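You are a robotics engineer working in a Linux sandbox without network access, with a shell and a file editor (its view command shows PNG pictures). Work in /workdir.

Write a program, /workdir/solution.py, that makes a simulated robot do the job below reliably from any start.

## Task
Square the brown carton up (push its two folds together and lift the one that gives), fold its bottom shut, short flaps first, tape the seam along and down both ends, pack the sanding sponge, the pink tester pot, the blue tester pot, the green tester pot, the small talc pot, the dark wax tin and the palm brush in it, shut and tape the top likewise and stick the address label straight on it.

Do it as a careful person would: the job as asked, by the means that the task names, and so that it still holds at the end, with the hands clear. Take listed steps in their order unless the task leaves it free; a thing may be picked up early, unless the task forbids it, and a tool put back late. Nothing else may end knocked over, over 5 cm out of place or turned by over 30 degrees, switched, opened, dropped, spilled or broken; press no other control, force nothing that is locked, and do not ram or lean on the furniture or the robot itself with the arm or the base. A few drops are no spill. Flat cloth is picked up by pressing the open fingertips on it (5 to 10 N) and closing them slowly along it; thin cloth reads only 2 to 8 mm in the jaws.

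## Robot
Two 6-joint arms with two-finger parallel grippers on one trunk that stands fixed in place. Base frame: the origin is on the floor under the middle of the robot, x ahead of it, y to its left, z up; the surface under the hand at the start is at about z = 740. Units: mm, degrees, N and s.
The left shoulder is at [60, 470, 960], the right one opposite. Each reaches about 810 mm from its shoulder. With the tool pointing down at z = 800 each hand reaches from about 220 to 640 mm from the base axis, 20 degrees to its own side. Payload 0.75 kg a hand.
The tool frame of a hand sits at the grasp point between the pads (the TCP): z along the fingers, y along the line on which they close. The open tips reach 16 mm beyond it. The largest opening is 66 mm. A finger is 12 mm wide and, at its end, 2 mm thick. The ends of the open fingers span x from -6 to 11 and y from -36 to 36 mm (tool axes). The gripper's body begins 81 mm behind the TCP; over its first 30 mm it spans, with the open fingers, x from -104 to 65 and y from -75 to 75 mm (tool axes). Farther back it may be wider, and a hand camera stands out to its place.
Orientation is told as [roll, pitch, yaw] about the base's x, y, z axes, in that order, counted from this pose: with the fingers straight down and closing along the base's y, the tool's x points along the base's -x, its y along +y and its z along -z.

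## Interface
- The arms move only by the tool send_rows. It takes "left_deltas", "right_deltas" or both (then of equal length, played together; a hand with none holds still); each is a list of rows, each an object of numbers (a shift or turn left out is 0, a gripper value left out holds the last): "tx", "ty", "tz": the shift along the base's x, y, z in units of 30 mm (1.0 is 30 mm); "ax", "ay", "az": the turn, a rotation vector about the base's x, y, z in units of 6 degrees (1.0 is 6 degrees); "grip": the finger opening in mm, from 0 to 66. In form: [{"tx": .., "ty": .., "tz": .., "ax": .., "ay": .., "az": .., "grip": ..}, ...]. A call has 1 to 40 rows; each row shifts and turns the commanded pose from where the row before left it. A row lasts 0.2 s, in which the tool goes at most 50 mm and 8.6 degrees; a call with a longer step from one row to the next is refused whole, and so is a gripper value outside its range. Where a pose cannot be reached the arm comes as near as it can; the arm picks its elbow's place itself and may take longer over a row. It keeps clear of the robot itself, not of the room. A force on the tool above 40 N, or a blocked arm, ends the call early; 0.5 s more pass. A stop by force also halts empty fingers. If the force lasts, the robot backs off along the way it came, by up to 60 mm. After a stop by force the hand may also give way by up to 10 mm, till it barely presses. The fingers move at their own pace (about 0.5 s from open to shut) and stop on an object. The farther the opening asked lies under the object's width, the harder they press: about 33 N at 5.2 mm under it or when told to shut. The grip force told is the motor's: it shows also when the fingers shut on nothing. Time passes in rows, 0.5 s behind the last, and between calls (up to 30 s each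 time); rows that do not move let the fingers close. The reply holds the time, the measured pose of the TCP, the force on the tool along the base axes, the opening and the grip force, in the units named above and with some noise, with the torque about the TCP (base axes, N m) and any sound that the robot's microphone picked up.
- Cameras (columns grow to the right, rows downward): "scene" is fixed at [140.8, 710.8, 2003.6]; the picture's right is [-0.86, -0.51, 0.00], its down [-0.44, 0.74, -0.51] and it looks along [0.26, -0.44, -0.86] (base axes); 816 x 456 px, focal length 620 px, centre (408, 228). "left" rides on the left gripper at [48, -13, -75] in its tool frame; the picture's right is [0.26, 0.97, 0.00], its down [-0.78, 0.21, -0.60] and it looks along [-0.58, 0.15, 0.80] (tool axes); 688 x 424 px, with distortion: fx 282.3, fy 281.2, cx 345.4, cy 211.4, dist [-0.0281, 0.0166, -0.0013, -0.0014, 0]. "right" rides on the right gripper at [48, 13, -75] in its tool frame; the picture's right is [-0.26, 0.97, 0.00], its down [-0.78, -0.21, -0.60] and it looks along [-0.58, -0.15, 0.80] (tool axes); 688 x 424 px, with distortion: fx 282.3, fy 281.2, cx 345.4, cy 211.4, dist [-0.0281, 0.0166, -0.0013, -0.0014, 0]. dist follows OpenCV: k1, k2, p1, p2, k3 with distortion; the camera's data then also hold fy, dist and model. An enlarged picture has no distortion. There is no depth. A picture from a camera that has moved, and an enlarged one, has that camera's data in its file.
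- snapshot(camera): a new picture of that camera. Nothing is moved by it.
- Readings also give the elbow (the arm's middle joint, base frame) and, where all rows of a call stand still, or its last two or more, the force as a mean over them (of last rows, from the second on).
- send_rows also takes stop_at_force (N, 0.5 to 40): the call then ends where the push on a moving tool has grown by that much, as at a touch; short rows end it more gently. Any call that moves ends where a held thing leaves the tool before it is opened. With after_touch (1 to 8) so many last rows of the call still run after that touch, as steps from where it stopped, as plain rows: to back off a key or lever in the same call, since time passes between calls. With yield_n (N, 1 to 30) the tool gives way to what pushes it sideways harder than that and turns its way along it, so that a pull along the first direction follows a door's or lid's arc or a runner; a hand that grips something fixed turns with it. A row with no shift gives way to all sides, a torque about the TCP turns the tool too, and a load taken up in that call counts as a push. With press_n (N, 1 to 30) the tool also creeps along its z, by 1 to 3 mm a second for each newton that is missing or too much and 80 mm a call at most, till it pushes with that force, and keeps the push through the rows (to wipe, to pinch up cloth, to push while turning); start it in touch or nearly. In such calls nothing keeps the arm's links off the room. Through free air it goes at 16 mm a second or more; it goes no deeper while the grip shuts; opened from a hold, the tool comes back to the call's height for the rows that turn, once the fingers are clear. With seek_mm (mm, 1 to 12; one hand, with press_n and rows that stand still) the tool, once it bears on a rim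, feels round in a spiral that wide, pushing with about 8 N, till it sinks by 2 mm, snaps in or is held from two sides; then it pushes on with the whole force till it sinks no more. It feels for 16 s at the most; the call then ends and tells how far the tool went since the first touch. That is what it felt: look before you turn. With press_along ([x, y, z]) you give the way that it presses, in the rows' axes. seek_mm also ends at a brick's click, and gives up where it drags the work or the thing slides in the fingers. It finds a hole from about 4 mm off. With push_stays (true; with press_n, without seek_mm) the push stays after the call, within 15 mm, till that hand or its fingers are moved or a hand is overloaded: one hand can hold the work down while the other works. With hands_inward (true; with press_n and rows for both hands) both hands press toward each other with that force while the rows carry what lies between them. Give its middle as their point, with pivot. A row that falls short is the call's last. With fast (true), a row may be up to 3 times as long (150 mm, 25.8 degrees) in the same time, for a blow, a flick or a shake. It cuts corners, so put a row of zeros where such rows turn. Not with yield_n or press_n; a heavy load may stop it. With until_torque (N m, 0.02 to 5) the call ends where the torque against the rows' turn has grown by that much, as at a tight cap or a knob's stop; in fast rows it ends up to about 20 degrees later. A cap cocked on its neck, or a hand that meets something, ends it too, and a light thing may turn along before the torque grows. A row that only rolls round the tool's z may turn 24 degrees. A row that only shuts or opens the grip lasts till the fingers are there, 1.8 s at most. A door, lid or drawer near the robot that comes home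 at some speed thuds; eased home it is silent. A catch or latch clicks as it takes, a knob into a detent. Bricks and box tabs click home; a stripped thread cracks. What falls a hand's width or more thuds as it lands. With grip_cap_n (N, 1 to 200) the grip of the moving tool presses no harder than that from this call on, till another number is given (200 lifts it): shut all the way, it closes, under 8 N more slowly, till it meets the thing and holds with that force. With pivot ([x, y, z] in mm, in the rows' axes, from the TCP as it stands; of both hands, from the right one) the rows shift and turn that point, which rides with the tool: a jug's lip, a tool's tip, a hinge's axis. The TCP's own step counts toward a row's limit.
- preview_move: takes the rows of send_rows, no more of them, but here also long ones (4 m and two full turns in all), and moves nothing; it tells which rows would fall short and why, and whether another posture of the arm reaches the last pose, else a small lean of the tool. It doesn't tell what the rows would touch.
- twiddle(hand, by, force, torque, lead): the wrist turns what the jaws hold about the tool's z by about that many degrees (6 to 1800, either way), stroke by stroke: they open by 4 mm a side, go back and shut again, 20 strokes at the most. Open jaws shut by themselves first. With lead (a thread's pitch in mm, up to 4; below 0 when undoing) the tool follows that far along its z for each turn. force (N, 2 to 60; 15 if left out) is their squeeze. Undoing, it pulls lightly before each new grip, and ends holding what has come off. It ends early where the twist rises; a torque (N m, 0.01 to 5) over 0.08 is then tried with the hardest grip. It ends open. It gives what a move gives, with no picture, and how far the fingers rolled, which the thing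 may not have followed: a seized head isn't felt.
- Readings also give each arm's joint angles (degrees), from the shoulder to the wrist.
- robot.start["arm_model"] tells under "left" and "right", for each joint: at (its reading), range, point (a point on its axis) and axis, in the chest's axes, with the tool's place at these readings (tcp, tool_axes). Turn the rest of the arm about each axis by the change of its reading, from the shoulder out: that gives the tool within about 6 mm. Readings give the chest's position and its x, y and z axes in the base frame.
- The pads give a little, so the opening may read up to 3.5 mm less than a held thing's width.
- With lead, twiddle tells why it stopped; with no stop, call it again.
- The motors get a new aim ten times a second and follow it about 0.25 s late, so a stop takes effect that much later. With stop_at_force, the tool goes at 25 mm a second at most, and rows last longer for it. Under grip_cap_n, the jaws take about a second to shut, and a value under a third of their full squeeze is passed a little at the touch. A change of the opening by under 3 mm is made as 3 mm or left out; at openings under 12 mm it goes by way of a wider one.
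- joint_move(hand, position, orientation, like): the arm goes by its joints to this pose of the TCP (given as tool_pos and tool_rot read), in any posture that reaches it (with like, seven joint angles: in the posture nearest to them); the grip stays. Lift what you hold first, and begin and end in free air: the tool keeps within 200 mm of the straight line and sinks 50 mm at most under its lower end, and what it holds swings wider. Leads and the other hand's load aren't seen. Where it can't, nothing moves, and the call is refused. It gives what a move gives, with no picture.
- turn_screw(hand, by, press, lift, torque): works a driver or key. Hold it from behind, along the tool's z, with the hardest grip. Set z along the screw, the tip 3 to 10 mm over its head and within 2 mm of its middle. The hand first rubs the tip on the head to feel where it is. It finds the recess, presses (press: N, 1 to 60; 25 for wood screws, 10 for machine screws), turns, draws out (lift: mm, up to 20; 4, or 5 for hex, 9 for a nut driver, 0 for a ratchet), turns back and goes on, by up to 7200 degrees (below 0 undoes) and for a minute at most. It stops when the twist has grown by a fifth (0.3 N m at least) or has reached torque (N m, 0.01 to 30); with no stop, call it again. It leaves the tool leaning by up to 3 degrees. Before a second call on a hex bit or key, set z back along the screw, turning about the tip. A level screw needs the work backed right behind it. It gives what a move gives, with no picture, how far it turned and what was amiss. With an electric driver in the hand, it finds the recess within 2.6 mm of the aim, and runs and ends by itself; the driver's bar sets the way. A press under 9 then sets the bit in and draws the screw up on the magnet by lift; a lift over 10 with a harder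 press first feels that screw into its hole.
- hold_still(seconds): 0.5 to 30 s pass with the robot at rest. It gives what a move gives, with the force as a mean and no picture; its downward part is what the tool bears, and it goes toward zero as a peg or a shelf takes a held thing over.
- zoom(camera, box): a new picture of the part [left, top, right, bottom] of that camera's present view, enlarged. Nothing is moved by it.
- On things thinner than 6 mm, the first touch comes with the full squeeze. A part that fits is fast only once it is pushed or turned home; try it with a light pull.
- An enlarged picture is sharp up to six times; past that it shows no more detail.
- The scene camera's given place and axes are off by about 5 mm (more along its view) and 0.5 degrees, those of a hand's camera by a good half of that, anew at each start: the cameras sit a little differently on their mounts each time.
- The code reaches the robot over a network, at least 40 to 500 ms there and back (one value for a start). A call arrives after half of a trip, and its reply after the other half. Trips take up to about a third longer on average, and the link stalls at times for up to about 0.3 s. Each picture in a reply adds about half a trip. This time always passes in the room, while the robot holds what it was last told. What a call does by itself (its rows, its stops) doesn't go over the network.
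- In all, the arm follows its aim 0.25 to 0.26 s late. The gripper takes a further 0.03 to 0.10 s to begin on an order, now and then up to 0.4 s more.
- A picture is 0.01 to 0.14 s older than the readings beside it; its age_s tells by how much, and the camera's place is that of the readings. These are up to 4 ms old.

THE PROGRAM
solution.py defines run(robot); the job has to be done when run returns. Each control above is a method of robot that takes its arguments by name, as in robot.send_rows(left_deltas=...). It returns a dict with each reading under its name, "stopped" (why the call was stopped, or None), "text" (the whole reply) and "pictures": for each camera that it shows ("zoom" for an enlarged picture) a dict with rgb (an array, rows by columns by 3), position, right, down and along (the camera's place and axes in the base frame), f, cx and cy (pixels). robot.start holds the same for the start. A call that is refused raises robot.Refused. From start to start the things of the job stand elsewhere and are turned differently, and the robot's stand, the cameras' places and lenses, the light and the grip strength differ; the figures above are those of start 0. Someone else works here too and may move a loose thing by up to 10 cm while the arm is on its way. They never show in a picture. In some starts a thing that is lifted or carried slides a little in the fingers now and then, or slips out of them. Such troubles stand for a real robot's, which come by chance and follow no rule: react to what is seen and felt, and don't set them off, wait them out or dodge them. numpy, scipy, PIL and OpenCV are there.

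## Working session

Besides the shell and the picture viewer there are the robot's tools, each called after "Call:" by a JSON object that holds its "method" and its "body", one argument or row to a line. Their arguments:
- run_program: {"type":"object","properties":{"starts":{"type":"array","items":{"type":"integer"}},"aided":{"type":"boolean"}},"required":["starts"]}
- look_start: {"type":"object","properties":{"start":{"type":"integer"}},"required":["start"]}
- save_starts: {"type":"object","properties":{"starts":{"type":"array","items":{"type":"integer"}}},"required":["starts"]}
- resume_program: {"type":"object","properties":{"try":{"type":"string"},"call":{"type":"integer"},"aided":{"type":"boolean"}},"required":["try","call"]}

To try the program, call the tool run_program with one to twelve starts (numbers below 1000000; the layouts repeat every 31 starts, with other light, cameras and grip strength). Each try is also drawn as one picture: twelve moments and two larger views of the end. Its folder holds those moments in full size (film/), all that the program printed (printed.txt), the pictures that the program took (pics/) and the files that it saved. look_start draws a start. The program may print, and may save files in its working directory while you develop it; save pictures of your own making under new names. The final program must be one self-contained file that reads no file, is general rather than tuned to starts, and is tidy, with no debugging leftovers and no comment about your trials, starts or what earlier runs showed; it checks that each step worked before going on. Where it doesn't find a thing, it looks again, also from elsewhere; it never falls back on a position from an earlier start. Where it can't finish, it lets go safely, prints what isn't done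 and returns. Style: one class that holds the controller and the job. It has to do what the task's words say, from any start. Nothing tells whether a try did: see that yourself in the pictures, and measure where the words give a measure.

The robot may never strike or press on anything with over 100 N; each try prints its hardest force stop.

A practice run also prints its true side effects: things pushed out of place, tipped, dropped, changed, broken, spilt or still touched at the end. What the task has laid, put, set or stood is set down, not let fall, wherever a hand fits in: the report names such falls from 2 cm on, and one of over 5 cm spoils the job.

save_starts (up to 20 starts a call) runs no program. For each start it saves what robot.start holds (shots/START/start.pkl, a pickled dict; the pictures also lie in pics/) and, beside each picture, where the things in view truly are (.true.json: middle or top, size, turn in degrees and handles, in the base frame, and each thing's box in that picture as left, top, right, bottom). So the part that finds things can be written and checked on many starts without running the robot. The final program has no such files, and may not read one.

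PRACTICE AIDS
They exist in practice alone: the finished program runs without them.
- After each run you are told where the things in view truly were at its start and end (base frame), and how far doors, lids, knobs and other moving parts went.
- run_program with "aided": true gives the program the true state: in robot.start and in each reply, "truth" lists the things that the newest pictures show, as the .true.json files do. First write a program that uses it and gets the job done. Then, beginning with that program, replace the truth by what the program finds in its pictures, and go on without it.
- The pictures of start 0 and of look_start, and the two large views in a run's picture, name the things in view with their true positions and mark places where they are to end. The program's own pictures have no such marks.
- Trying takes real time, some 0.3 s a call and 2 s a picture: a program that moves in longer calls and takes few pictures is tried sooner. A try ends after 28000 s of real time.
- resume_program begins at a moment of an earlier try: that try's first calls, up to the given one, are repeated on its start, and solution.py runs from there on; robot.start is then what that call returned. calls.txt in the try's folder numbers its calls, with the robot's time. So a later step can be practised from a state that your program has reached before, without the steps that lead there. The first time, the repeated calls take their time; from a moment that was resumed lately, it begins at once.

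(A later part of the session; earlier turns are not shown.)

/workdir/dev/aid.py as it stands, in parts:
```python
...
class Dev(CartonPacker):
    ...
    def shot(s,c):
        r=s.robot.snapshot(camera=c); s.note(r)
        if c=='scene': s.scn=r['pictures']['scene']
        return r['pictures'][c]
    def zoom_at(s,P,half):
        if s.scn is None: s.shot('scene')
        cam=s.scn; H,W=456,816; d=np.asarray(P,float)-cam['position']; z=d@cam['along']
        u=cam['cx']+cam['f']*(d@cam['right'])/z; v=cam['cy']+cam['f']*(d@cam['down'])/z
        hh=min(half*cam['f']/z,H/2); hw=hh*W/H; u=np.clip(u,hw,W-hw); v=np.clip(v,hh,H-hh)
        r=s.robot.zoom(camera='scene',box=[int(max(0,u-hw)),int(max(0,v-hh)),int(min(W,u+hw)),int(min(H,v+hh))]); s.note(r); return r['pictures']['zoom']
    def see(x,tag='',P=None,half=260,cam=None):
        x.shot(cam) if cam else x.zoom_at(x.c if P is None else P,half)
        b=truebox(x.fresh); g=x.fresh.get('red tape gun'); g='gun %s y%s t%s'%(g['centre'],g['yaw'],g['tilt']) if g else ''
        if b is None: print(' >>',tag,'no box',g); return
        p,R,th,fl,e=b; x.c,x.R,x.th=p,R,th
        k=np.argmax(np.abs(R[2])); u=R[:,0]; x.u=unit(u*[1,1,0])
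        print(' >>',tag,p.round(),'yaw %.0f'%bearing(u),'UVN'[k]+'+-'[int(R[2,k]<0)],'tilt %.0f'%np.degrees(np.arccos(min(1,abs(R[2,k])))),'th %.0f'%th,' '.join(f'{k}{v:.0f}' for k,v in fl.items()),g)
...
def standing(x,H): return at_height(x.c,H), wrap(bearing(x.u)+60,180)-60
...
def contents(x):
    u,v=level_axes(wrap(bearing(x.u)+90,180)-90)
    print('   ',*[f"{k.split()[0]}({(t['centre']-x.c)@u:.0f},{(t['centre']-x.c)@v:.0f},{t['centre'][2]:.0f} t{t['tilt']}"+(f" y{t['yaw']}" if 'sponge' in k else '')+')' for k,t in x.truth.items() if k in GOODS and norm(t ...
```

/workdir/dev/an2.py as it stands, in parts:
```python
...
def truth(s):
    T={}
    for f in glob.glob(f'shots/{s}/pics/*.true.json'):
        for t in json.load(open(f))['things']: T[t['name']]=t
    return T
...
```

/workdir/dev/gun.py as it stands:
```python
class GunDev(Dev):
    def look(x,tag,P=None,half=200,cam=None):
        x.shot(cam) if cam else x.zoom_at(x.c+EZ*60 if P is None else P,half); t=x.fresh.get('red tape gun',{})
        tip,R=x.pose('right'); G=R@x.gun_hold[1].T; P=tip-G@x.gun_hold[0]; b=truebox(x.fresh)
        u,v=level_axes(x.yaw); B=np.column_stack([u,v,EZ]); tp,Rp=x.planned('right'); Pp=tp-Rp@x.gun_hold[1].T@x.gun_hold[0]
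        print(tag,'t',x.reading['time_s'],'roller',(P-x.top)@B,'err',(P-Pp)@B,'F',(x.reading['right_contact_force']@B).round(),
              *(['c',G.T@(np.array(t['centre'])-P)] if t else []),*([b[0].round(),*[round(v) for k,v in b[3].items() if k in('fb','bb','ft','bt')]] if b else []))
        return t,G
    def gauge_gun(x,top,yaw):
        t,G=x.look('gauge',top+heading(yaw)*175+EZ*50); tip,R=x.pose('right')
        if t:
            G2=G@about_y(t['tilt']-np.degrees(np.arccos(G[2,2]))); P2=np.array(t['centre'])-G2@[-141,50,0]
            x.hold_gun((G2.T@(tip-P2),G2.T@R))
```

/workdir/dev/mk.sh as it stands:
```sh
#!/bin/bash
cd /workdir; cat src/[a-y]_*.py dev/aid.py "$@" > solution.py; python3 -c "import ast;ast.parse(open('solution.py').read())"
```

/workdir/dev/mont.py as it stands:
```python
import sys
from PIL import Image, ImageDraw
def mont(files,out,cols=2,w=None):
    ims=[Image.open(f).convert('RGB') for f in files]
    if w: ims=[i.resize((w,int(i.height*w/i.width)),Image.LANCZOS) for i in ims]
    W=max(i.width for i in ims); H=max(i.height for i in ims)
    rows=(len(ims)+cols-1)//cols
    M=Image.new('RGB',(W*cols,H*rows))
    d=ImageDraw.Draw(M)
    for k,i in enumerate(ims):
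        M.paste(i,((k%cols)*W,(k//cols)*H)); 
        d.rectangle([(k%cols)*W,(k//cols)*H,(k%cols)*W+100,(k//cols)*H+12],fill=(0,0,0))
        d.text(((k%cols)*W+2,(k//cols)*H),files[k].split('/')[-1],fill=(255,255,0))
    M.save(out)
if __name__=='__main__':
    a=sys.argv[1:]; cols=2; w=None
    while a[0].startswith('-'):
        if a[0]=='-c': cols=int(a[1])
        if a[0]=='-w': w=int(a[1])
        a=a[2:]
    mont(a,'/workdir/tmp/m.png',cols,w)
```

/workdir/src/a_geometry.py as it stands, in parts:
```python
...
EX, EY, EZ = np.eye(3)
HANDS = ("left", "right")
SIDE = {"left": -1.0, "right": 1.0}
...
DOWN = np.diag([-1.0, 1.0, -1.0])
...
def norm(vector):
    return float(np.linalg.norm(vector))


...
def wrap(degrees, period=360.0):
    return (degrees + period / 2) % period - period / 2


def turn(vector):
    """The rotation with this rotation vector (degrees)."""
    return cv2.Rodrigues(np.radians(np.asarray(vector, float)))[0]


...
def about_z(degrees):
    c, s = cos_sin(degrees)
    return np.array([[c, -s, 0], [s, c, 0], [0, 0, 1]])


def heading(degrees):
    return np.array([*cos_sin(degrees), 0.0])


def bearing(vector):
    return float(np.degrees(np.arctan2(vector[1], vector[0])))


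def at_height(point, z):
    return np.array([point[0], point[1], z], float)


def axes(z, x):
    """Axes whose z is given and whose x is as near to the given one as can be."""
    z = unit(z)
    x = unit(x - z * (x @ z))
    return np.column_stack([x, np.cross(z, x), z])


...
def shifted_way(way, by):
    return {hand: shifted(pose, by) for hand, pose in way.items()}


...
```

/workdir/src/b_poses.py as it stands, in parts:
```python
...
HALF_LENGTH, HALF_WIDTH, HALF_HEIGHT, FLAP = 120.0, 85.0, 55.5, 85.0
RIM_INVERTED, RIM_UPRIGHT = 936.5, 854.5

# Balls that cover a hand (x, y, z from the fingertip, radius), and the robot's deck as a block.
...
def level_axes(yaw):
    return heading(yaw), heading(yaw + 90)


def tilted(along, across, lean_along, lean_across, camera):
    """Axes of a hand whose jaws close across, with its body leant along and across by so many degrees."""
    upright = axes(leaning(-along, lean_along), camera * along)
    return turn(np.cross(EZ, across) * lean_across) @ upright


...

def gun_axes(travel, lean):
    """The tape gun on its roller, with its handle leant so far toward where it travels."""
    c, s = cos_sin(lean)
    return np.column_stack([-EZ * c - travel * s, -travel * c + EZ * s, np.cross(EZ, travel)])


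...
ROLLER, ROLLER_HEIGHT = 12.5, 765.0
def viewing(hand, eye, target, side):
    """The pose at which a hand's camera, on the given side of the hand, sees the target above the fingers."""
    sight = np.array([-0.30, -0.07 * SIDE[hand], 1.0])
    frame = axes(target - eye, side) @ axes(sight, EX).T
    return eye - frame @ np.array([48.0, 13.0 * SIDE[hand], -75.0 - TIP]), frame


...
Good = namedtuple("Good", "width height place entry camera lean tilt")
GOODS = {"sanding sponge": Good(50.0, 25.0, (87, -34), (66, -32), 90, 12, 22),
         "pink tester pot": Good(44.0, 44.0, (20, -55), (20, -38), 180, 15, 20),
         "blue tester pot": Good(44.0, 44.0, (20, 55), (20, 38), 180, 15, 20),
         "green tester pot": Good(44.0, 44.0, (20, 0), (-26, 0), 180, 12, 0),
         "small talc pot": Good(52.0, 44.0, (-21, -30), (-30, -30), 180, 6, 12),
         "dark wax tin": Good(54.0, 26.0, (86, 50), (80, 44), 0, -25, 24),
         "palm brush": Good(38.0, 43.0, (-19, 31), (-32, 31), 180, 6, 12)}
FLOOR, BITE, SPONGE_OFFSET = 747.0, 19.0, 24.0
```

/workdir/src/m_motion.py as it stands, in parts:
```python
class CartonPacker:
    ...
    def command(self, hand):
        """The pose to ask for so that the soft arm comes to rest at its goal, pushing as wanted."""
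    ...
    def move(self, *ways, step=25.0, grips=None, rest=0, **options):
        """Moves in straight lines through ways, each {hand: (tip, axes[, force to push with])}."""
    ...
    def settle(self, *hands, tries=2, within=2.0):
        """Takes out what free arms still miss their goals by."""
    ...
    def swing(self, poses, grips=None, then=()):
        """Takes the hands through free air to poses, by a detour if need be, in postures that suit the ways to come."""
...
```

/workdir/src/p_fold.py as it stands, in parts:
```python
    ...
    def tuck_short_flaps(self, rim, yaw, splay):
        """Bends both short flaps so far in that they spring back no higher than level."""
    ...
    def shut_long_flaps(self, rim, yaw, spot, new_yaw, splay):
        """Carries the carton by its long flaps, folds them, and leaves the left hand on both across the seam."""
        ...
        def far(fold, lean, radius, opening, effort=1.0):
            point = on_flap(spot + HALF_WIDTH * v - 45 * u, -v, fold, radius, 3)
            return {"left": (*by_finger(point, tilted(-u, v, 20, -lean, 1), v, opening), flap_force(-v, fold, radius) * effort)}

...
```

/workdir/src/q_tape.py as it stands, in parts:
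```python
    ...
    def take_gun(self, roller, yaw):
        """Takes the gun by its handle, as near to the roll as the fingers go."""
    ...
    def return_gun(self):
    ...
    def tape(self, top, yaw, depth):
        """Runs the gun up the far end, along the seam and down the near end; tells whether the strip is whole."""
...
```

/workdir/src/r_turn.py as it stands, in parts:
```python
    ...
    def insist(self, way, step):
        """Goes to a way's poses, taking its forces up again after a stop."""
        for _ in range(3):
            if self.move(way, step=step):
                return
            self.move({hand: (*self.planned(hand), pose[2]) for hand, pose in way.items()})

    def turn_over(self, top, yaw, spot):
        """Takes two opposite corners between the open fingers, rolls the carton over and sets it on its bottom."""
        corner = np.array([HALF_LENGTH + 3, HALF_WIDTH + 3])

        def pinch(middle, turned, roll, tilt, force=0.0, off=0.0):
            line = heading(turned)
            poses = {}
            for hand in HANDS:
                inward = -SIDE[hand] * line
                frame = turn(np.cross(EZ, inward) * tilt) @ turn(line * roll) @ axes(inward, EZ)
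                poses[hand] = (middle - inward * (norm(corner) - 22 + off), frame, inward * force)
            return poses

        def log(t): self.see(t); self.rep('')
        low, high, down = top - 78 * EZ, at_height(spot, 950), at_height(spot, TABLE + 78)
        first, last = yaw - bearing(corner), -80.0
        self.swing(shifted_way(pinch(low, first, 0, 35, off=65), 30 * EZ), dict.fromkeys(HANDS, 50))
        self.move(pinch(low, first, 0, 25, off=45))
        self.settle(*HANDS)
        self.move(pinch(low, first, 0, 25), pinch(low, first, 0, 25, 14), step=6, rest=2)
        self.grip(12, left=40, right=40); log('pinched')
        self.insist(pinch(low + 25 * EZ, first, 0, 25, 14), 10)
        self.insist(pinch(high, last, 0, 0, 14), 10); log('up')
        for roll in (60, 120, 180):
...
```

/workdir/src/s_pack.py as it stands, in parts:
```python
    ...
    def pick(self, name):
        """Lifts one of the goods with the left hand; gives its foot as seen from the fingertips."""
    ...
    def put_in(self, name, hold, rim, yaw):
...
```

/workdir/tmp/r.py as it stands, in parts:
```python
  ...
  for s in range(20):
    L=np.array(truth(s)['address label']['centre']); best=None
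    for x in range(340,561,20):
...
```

View /workdir/tmp/m.png

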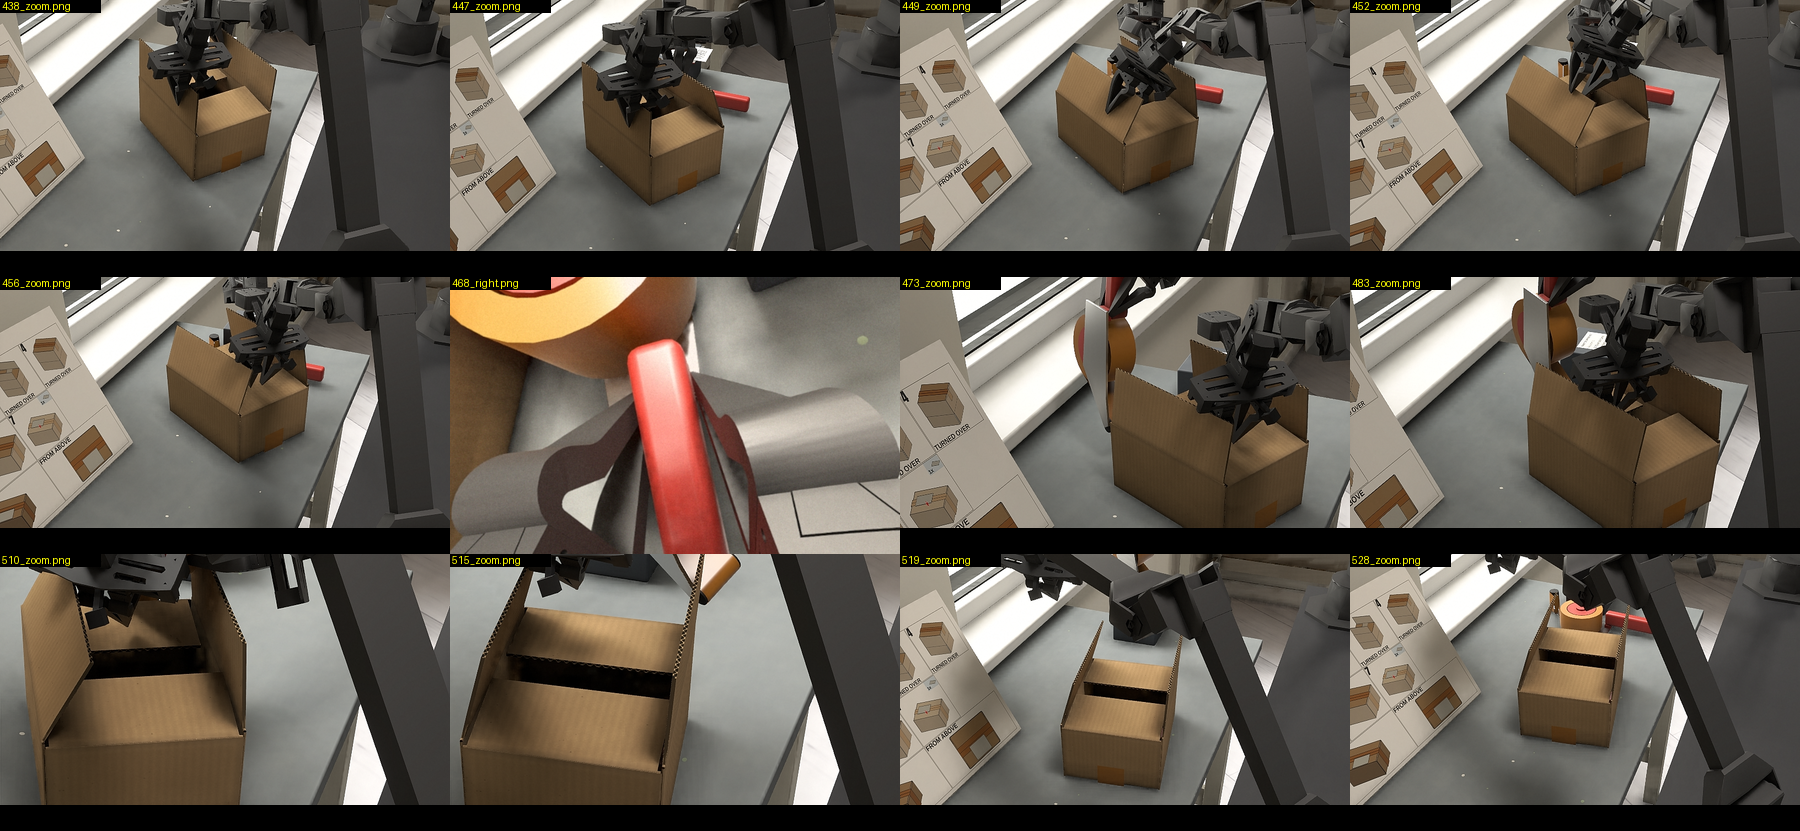

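```bash
cd /workdir && cat >> src/s_pack.py <<'E'

    def gather(self, rim, yaw):
        """Pushes the tall goods together in the carton's middle with the open fingers."""
        u, v = level_axes(yaw)

        def at(along, z, lean):
            return {"left": (at_height(rim + along * u, z), tilted(u, v, lean, 0, -1))}

        self.swing(at(-10, 990, -15), {"left": 58})
        self.move(at(-30, 890, 0), at(-80, 825, 24), step=18)
        self.settle("left", tries=1)
        self.move(at(-84, 768, 26), at(-46, 768, 8), at(-56, 775, 12), step=7)
        self.move(at(-45, 830, 5), at(-30, 890, 0), at(-10, 990, -15), step=18)
E
sed -i 's/(87, -34), (66, -32), 90, 12, 22)/(87, -34), (66, -32), 90, 12, 27)/; s/(86, 50), (80, 44), 0, -25, 24)/(85, 50), (80, 44), 0, -29, 24)/' src/b_poses.py
cat > dev/e.py <<'E'
def run(robot):
    x=GunDev(robot,1500); x.shot('scene'); x.see('start'); x.rep=lambda *a:0
    x.truth.update({k:dict(centre=np.array(c),yaw=y,tilt=0) for k,c,y in (('sanding sponge',[429,385,752],67),('pink tester pot',[332,340,762],0),('blue tester pot',[435,478,762],0),('green tester pot',[331,558,762],0),('small talc pot',[517,519,762],0),('dark wax tin',[302,414,753],0),('palm brush',[270,278,761],0))})
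    def box():
        rim=at_height(x.c,RIM_UPRIGHT); yaw=wrap(bearing(x.u)+90,180)-90
        x.blocks['carton']=(at_height(rim,840),about_z(yaw),np.array([160,125,100.])); return rim,yaw
    box(); E=np.array([6,6,0]); f=x.find_good
    L=np.array([518,-369,815.]); x.zoom_at(L,110); x.blocks['feeder']=(L+[50,0,-75],np.eye(3),np.array([70,65,78.]))
    for eye,side in ((L+[-170,0,110],EZ),(L+[-70,-170,60],EZ)):
        x.swing({'right':viewing('right',eye,L+[-20,0,-10],side)}); x.shot('right')
    print(x.truth['label feeder'],x.truth['address label'])
    x.swing({'right':(np.array([330,-250,1000.]),DOWN)})
    x.find_good=lambda n:(f(n)[0]-E*0.7,*f(n)[1:])
    for n in GOODS:
        h=x.pick(n); r,y=box(); x.put_in(n,h,r-E,y); x.see('  in')
    x.shot('left'); contents(x); r,y=box(); x.gather(r-E,y); x.see('gathered'); x.shot('left'); contents(x)
    x.tuck_short_flaps(*box(),22)
    x.shut_long_flaps(*box(),np.array([420,-30,RIM_UPRIGHT]),-38,20)
E
dev/mk.sh dev/gun.py dev/e.py
```

```text
(no output)
```

Call:
{"method": "resume_program", "body": {
  "try": "068_start9",
  "call": 227,
  "aided": true
}}

```text
start 9: the program ran to its end; ended at 791 s after 187 calls; force stops 0; side effects: kit carton back top is still touched; kit carton front top is still touched; picture: runs/073_start9/film.png
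truly, at the start (base frame, mm): brown carton middle [427.0, 141.0, 742.0], turned -87.0 degrees; sanding sponge middle [427.0, 377.0, 752.0], turned 69.0 degrees; brown carton inside top [377.0, 139.0, 828.0], turned -87.0 degrees; pink tester pot middle [332.0, 340.0, 762.0], turned -96.0 degrees; blue tester pot middle [435.0, 478.0, 762.0], turned 137.0 degrees; green tester pot middle [331.0, 558.0, 762.0], turned 155.0 degrees; small talc pot middle [517.0, 519.0, 762.0], turned -69.0 degrees; dark wax tin middle [302.0, 414.0, 753.0], turned -56.0 degrees; palm brush middle [270.0, 278.0, 761.0], turned 70.0 degrees; address label middle [518.0, -369.0, 815.0], turned -87.0 degrees; brown carton back bottom flap middle [337.0, -34.0, 752.0], turned to 0.0 degrees (shut 90.0, open 0.0); brown carton front bottom flap middle [328.0, 136.0, 742.0], turned to 0.0 degrees (shut 90.0, open 0.0); brown carton left bottom flap middle [330.0, 171.0, 749.0], turned to 0.0 degrees (shut 90.0, open 0.0); brown carton back wall middle [436.0, -28.0, 752.0], turned to 178.0 degrees (shut 90.0, open 0.0); brown carton left wall middle [425.0, 176.0, 749.0], turned to 2.0 degrees (shut 90.0, open 0.0); brown carton back top flap middle [534.0, -23.0, 752.0], turned to 0.0 degrees (shut 90.0, open 0.0)
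truly, at the end (base frame, mm): brown carton middle [481.0, 39.0, 797.0], turned -41.0 degrees; sanding sponge middle [451.0, -99.0, 760.0], turned -131.0 degrees; brown carton inside top [424.0, -26.0, 748.0], turned -41.0 degrees; pink tester pot middle [398.0, -87.0, 765.0], turned -3.0 degrees; blue tester pot middle [476.0, 10.0, 765.0], turned -161.0 degrees; green tester pot middle [449.0, -24.0, 765.0], turned -158.0 degrees; small talc pot middle [402.0, -37.0, 767.0], turned -97.0 degrees; dark wax tin middle [530.0, -48.0, 760.0], turned 122.0 degrees; palm brush middle [436.0, 14.0, 767.0], turned 166.0 degrees; address label middle [518.0, -369.0, 815.0], turned -87.0 degrees; brown carton left top flap middle [368.0, 25.0, 845.0], turned to 95.8 degrees (shut 90.0, open 0.0); brown carton front top flap middle [453.0, 6.0, 854.0], turned to 88.5 degrees (shut 90.0, open 0.0); brown carton back top flap middle [400.0, -63.0, 853.0], turned to 90.6 degrees (shut 90.0, open 0.0); brown carton left wall middle [335.0, 52.0, 797.0], turned to 87.8 degrees (shut 90.0, open 0.0); brown carton right top flap middle [485.0, -82.0, 841.0], turned to 100.9 degrees (shut 90.0, open 0.0); brown carton back wall middle [372.0, -96.0, 797.0], turned to 92.2 degrees (shut 90.0, open 0.0)
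truly, parts that move: brown carton back bottom flap turns from 90 (shut) to 0 (open) degrees: 0 at the start, 0 to 90 on the way, 90 at the end; brown carton front bottom flap turns from 90 (shut) to 0 (open) degrees: 0 at the start, 0 to 90.1 on the way, 90 at the end; brown carton left bottom flap turns from 90 (shut) to 0 (open) degrees: 0 at the start, 0 to 89.7 on the way, 89.7 at the end; brown carton back wall turns from 90 (shut) to 0 (open) degrees: 178 at the start, 92.2 to 178 on the way, 92.2 at the end; brown carton left wall turns from 90 (shut) to 0 (open) degrees: 2 at the start, 2 to 87.8 on the way, 87.8 at the end; brown carton back top flap turns from 90 (shut) to 0 (open) degrees: 0 at the start, -16 to 90.6 on the way, 90.6 at the end; brown carton front top flap turns from 90 (shut) to 0 (open) degrees: -21.2 at the start, -21.2 to 88.5 on the way, 88.5 at the end; brown carton left top flap turns from 90 (shut) to 0 (open) degrees: -21.7 at the start, -21.7 to 157.2 on the way, 95.8 at the end
 >> start [372.  37. 798.] yaw -94 V+ tilt 0 th 88 ft-21 bt-16 lt-22 rt-24 
{'name': 'label feeder', 'centre': [544.0, -368.0, 777.0], 'size': [120.0, 118.0, 75.0], 'yaw': -87.0, 'tilt': 0, 'foot_top_z': [740.0, 815.0]} {'name': 'address label', 'centre': [518.0, -369.0, 815.0], 'size': [76.0, 114.0, 0.0], 'yaw': -87.0, 'tilt': 0, 'foot_top_z': [814.0, 816.0]}
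 >>   in [367.  31. 798.] yaw -94 V+ tilt 0 th 88 ft-21 bt-16 lt-22 rt-24 
 >>   in [367.  31. 798.] yaw -94 V+ tilt 0 th 88 ft-21 bt-16 lt-22 rt-24 
 >>   in [367.  31. 798.] yaw -94 V+ tilt 0 th 88 ft-21 bt-16 lt-22 rt-24 
 >>   in [367.  30. 798.] yaw -94 V+ tilt 0 th 88 ft-21 bt-16 lt-22 rt-24 
 >>   in [368.  27. 798.] yaw -94 V+ tilt 0 th 88 ft-21 bt-16 lt-22 rt-24 
 >>   in [370.  25. 798.] yaw -96 V+ tilt 0 th 88 ft-21 bt-16 lt-22 rt-24 
 >>   in [370.  23. 798.] yaw -96 V+ tilt 0 th 88 ft-21 bt-16 lt-22 rt-23 
    sanding(64,-38,760 t0 y174.0) pink(18,-63,765 t0) blue(12,62,765 t0) green(14,7,765 t0) small(-24,-33,768 t6) dark(90,57,760 t0) palm(-28,34,767 t9)
 >> gathered [370.  23. 798.] yaw -96 V+ tilt 0 th 88 ft-21 bt-16 lt-22 rt-23 
    sanding(65,-39,760 t0 y174.0) pink(18,-63,766 t0) blue(12,62,765 t0) green(14,15,765 t0) small(-13,-25,767 t5) dark(90,57,760 t0) palm(-20,37,767 t7)
 >> ready [370.  23. 798.] yaw -96 V+ tilt 0 th 88 lb90 lt-22 rb90 rt-23 
 >> 50 [371.  23. 797.] yaw -96 V+ tilt 0 th 88 ft-21 bt-16 lt48 rt45 
 >> in [371.  23. 797.] yaw -96 V+ tilt 0 th 88 lb90 lt157 rb90 rt151 
 >> rest [371.  23. 797.] yaw -96 V+ tilt 0 th 88 ft-21 bt-16 lt96 rt92 
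 >> held [372.  19. 797.] yaw -98 V+ tilt 0 th 88 ft-3 bt-2 lt96 rt92 
 >> carried [422. -32. 800.] yaw -39 V+ tilt 2 th 88 ft5 bt-1 lt96 rt92 
 >> pressed [424. -28. 797.] yaw -40 V+ tilt 0 th 88 ft4 bt90 lt96 rt92 
 >> creased [427. -28. 798.] yaw -42 V+ tilt 1 th 88 ft32 bt90 lt96 rt92 
 >> opened [427. -28. 797.] yaw -41 V+ tilt 0 th 88 ft17 bt90 lt96 rt92 
 >> shut [426. -28. 797.] yaw -41 V+ tilt 0 th 88 ft88 bt91 lt96 rt101
```

```bash
cd /workdir && head -8 runs/073_start9/printed.txt | cut -c1-400; python3 dev/mont.py -c 3 -w 600 $(ls runs/073_start9/pics/*.png | sed -n 3,5p)
```

```text
 >> start [372.  37. 798.] yaw -94 V+ tilt 0 th 88 ft-21 bt-16 lt-22 rt-24 
{'name': 'label feeder', 'centre': [544.0, -368.0, 777.0], 'size': [120.0, 118.0, 75.0], 'yaw': -87.0, 'tilt': 0, 'foot_top_z': [740.0, 815.0]} {'name': 'address label', 'centre': [518.0, -369.0, 815.0], 'size': [76.0, 114.0, 0.0], 'yaw': -87.0, 'tilt': 0, 'foot_top_z': [814.0, 816.0]}
 >>   in [367.  31. 798.] yaw -94 V+ tilt 0 th 88 ft-21 bt-16 lt-22 rt-24 
 >>   in [367.  31. 798.] yaw -94 V+ tilt 0 th 88 ft-21 bt-16 lt-22 rt-24 
 >>   in [367.  31. 798.] yaw -94 V+ tilt 0 th 88 ft-21 bt-16 lt-22 rt-24 
 >>   in [367.  30. 798.] yaw -94 V+ tilt 0 th 88 ft-21 bt-16 lt-22 rt-24 
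 >>   in [368.  27. 798.] yaw -94 V+ tilt 0 th 88 ft-21 bt-16 lt-22 rt-24 
 >>   in [370.  25. 798.] yaw -96 V+ tilt 0 th 88 ft-21 bt-16 lt-22 rt-24 
```

View /workdir/tmp/m.png

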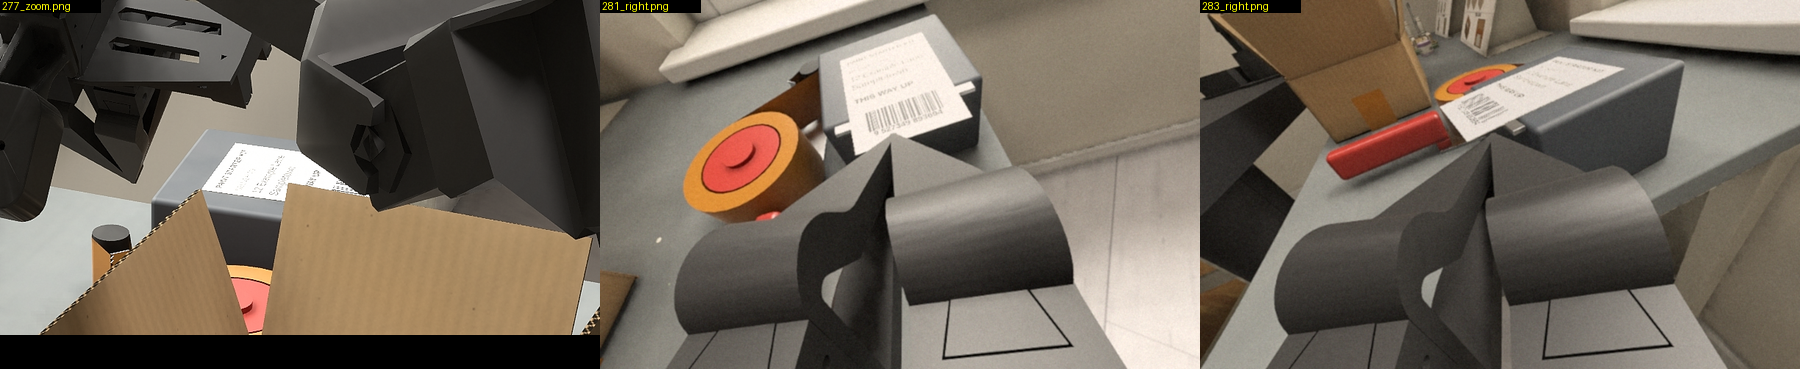

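```bash
cd /workdir && tail -1 runs/073_start9/calls.txt; python3 - <<'E'
s=open('src/r_turn.py').read()
a=s.index("        corner = np.array"); b=s.index("        def log(t)")
s=s[:a]+"        pinch = corner_pinch\n"+s[b:]
s=s.replace("bearing(corner)","bearing(CORNER)")
s+='''
    def swivel(self, top, yaw, spot):
        """Slides the shut carton to a spot and turns it there until its seam runs across in front of the robot."""
        here, there = top - 28 * EZ, at_height(spot, top[2] - 28)
        first = yaw - bearing(CORNER)
        self.swing(shifted_way(corner_pinch(here, first, 180, 45, off=60), 50 * EZ), dict.fromkeys(HANDS, 50))
        self.move(corner_pinch(here, first, 180, 40, off=42))
        self.settle(*HANDS)
        self.move(corner_pinch(here, first, 180, 40), corner_pinch(here, first, 180, 40, 9), step=6, rest=2); self.see('pinched')
        for share in (0.5, 1.0):
            self.insist(corner_pinch(here + (there - here) * share, first + (-112 - first) * share, 180, 40, 9), 10)
        self.move(corner_pinch(there, -112, 180, 40, off=35), shifted_way(corner_pinch(there, -112, 180, 50, off=60), 110 * EZ), step=12)
'''
open('src/r_turn.py','w').write(s)
s=open('src/b_poses.py').read()
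s=s.replace('''def gun_axes(''','''def corner_pinch(middle, turned, roll, tilt, force=0.0, off=0.0):
    """Both hands with two opposite corners between their open fingers, on a line through the middle that is turned so far."""
    line = heading(turned)
    poses = {}
    for hand in HANDS:
        inward = -SIDE[hand] * line
        frame = turn(np.cross(EZ, inward) * tilt) @ turn(line * roll) @ axes(inward, EZ)
        poses[hand] = (middle - inward * (norm(CORNER) - 22 + off), frame, inward * force)
    return poses


def gun_axes(''').replace("RIM_INVERTED, RIM_UPRIGHT = 936.5, 854.5","RIM_INVERTED, RIM_UPRIGHT = 936.5, 854.5\nCORNER = np.array([HALF_LENGTH + 3, HALF_WIDTH + 3])")
open('src/b_poses.py','w').write(s)
E
cat > dev/e.py <<'E'
def run(robot):
    x=GunDev(robot,1500); x.shot('scene'); x.see('start'); x.rep=lambda *a:0
    x.force['left']=-24*EZ; x.aim['left']=x.command('left')
    x.top,x.yaw=standing(x,858.); x.blocks['carton']=(at_height(x.top,800),about_z(x.yaw),np.array([125,90,60.]))
    x.take_gun(np.array([477+141,-233-50,ROLLER_HEIGHT]),0)
    print('whole',x.tape(x.top,x.yaw,60),x.sounds); x.see('taped')
    x.return_gun(); x.see('end')
    x.swivel(*standing(x,858.),np.array([390,-10,0.])); x.see('swivelled')
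E
dev/mk.sh dev/gun.py dev/e.py
```

```text
414 790.8 s zoom
```

Call:
{"method": "resume_program", "body": {
  "try": "073_start9",
  "call": 414,
  "aided": true
}}

```text
start 9: the program ran to its end; ended at 928 s after 80 calls; force stops 1, the hardest at 40 N; side effects: none; picture: runs/074_start9/film.png
truly, at the start (base frame, mm): brown carton middle [427.0, 141.0, 742.0], turned -87.0 degrees; sanding sponge middle [427.0, 377.0, 752.0], turned 69.0 degrees; brown carton inside top [377.0, 139.0, 828.0], turned -87.0 degrees; pink tester pot middle [332.0, 340.0, 762.0], turned -96.0 degrees; blue tester pot middle [435.0, 478.0, 762.0], turned 137.0 degrees; green tester pot middle [331.0, 558.0, 762.0], turned 155.0 degrees; small talc pot middle [517.0, 519.0, 762.0], turned -69.0 degrees; dark wax tin middle [302.0, 414.0, 753.0], turned -56.0 degrees; palm brush middle [270.0, 278.0, 761.0], turned 70.0 degrees; address label middle [518.0, -369.0, 815.0], turned -87.0 degrees; brown carton back bottom flap middle [337.0, -34.0, 752.0], turned to 0.0 degrees (shut 90.0, open 0.0); brown carton front bottom flap middle [328.0, 136.0, 742.0], turned to 0.0 degrees (shut 90.0, open 0.0); brown carton left bottom flap middle [330.0, 171.0, 749.0], turned to 0.0 degrees (shut 90.0, open 0.0); brown carton back wall middle [436.0, -28.0, 752.0], turned to 178.0 degrees (shut 90.0, open 0.0); brown carton left wall middle [425.0, 176.0, 749.0], turned to 2.0 degrees (shut 90.0, open 0.0); brown carton back top flap middle [534.0, -23.0, 752.0], turned to 0.0 degrees (shut 90.0, open 0.0)
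truly, at the end (base frame, mm): brown carton middle [470.0, 13.0, 797.0], turned -74.0 degrees; sanding sponge middle [367.0, -85.0, 760.0], turned -164.0 degrees; brown carton inside top [387.0, -10.0, 748.0], turned -74.0 degrees; brown carton right top flap middle [408.0, -90.0, 848.0], turned to 92.0 degrees (shut 90.0, open 0.0); brown carton left top flap middle [368.0, 63.0, 844.0], turned to 96.5 degrees (shut 90.0, open 0.0); brown carton left wall middle [354.0, 104.0, 797.0], turned to 87.8 degrees (shut 90.0, open 0.0); brown carton right wall middle [421.0, -131.0, 797.0], turned to 87.8 degrees (shut 90.0, open 0.0); brown carton back top flap middle [347.0, -28.0, 853.0], turned to 90.0 degrees (shut 90.0, open 0.0); brown carton front top flap middle [429.0, 2.0, 853.0], turned to 90.4 degrees (shut 90.0, open 0.0); brown carton back wall middle [305.0, -40.0, 798.0], turned to 92.2 degrees (shut 90.0, open 0.0); brown carton right bottom flap middle [408.0, -90.0, 746.0], turned to 89.7 degrees (shut 90.0, open 0.0); brown carton front bottom flap middle [429.0, 2.0, 742.0], turned to 90.0 degrees (shut 90.0, open 0.0); brown carton back bottom flap middle [347.0, -28.0, 742.0], turned to 89.9 degrees (shut 90.0, open 0.0); red tape gun middle [474.0, -263.0, 769.0], turned 6.0 degrees; label feeder middle [544.0, -368.0, 777.0], turned -87.0 degrees; carton leaflet middle [735.0, 327.0, 873.0], turned -94.0 degrees
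truly, parts that move: brown carton back bottom flap turns from 90 (shut) to 0 (open) degrees: 0 at the start, 0 to 90 on the way, 89.9 at the end; brown carton front bottom flap turns from 90 (shut) to 0 (open) degrees: 0 at the start, 0 to 90.1 on the way, 90 at the end; brown carton left bottom flap turns from 90 (shut) to 0 (open) degrees: 0 at the start, 0 to 89.8 on the way, 89.7 at the end; brown carton back wall turns from 90 (shut) to 0 (open) degrees: 178 at the start, 92.2 to 178 on the way, 92.2 at the end; brown carton left wall turns from 90 (shut) to 0 (open) degrees: 2 at the start, 2 to 87.8 on the way, 87.8 at the end; brown carton back top flap turns from 90 (shut) to 0 (open) degrees: 0 at the start, -16 to 90.5 on the way, 90 at the end; brown carton front top flap turns from 90 (shut) to 0 (open) degrees: -21.2 at the start, -21.6 to 90.4 on the way, 90.4 at the end; brown carton left top flap turns from 90 (shut) to 0 (open) degrees: -21.7 at the start, -21.7 to 158.9 on the way, 96.5 at the end
 roller [307.8 -71.8 -89.6] err [-0.2 -6.7 -5. ] F [ 1.  5. -3.] c [-133.4   46.1    0.9] [426. -28. 797.] 90 87 90 90
gauge t 823.8 roller [171.3  -0.4 -50.2] err [-0.2 -0.4 -0.2] F [ -5. -12.  -4.] c [-135.2   50.7   -8.1] [426. -28. 797.] 90 86 90 89
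  ~ 828.5 heard: rip
press [133. -59.]
  ~ 830.5 heard: rip
up [131. -20.]
over [121.  24.]
above [114.  27.]
landed [110.  13.]
  ~ 840.8 heard: rip, rip
50 t 840.8 roller [47.7 -3.1  9.3] err [-2.3 -3.1 -3.2] F [ 2. 11. 10.] c [-139.3   54.6    1.8] [426. -28. 797.] 90 90 90 90
  ~ 857.9 heard: rip, rip, rip, rip, rip
  ~ 863.9 heard: rip
  !! limit right [ 89.   61.3  17.  -58.5  87.3  15.6]
  !! limit right [ 89.3  61.3  17.  -58.6  87.5  15.8]
  !! limit right [ 89.6  61.4  17.  -58.7  87.7  16. ]
  !! limit right [ 89.8  61.4  17.  -58.7  87.8  16.1]
  !! limit right [ 90.1  61.5  17.  -58.8  88.   16.3]
corner [-137.    1.] [-137.    1.]
  !! limit right [ 90.4  61.9  17.  -59.   88.1  16.6]
past [-144.  -33.]
  !! limit right [ 91.2  64.4  17.  -60.4  87.9  18.2]
past [-149.  -18.]
  !! limit right [ 91.5  64.9  17.  -61.   88.1  18.3]
  ~ 876.7 heard: rip
below [-132.  -22.]
  !! limit right [ 91.8  67.   17.  -63.5  88.2  18.1]
  ~ 879.8 heard: rip, snap, rip
  !! limit right [ 91.8  71.2  17.  -63.7  86.3  21.9]
  ~ 881.0 heard: rip
down t 881.0 roller [-132.2   -1.7  -77.3] err [ 6.8  4.5 -0.1] F [ 3. -8. -4.] c [-133.6   52.3   -0.3] [426. -28. 797.] 90 90 90 90
  ~ 882.4 heard: rip
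  !! stopped 882.4 stopped in row 3 (right hand): the force on the tool passed its limit at 40 N (the readings are from after the
off t 882.4 roller [-143.6  -12.1 -107. ] err [0. 0. 0.] F [ 13. -14.  -2.] c [-136.9   57.3   -0.5] [426. -28. 797.] 90 90 90 90
  ~ 891.5 heard: snap
whole False ['rip', 'rip', 'rip', 'rip', 'rip', 'rip', 'rip', 'rip', 'rip', 'rip', 'rip', 'rip', 'snap', 'rip', 'rip', 'rip', 'snap']
 >> taped [468. -68. 797.] yaw -37 V+ tilt 0 th 88 fb90 ft90 bb90 bt90 lt97 rb90 rt92 gun [464.0, -236.0, 1031.0] y-44.0 t90
 >> end [478. -46. 797.] yaw -26 V+ tilt 0 th 88 fb90 ft90 bb90 bt90 lt97 rb90 rt92 gun [483.0, -246.0, 769.0] y1.0 t0
 >> pinched [481. -59. 797.] yaw -25 V+ tilt 0 th 88 fb90 ft90 bb90 bt90 lt97 rb90 rt92 gun [483.0, -246.0, 769.0] y1.0 t0
  !! stopped 928.1 stopped in row 3 (right hand): the held thing left the tool; the commanded pose is now the measured one
 >> swivelled [388. -14. 797.] yaw -74 V+ tilt 0 th 88 fb90 ft90 bb90 bt90 lt96 rb90 rt92 gun [474.0, -263.0, 769.0] y6.0 t0
```

```bash
cd /workdir && python3 dev/mont.py -c 4 -w 450 $(ls runs/074_start9/pics/*.png | tail -8); tail -1 runs/074_start9/calls.txt
```

```text
494 928.3 s zoom
```

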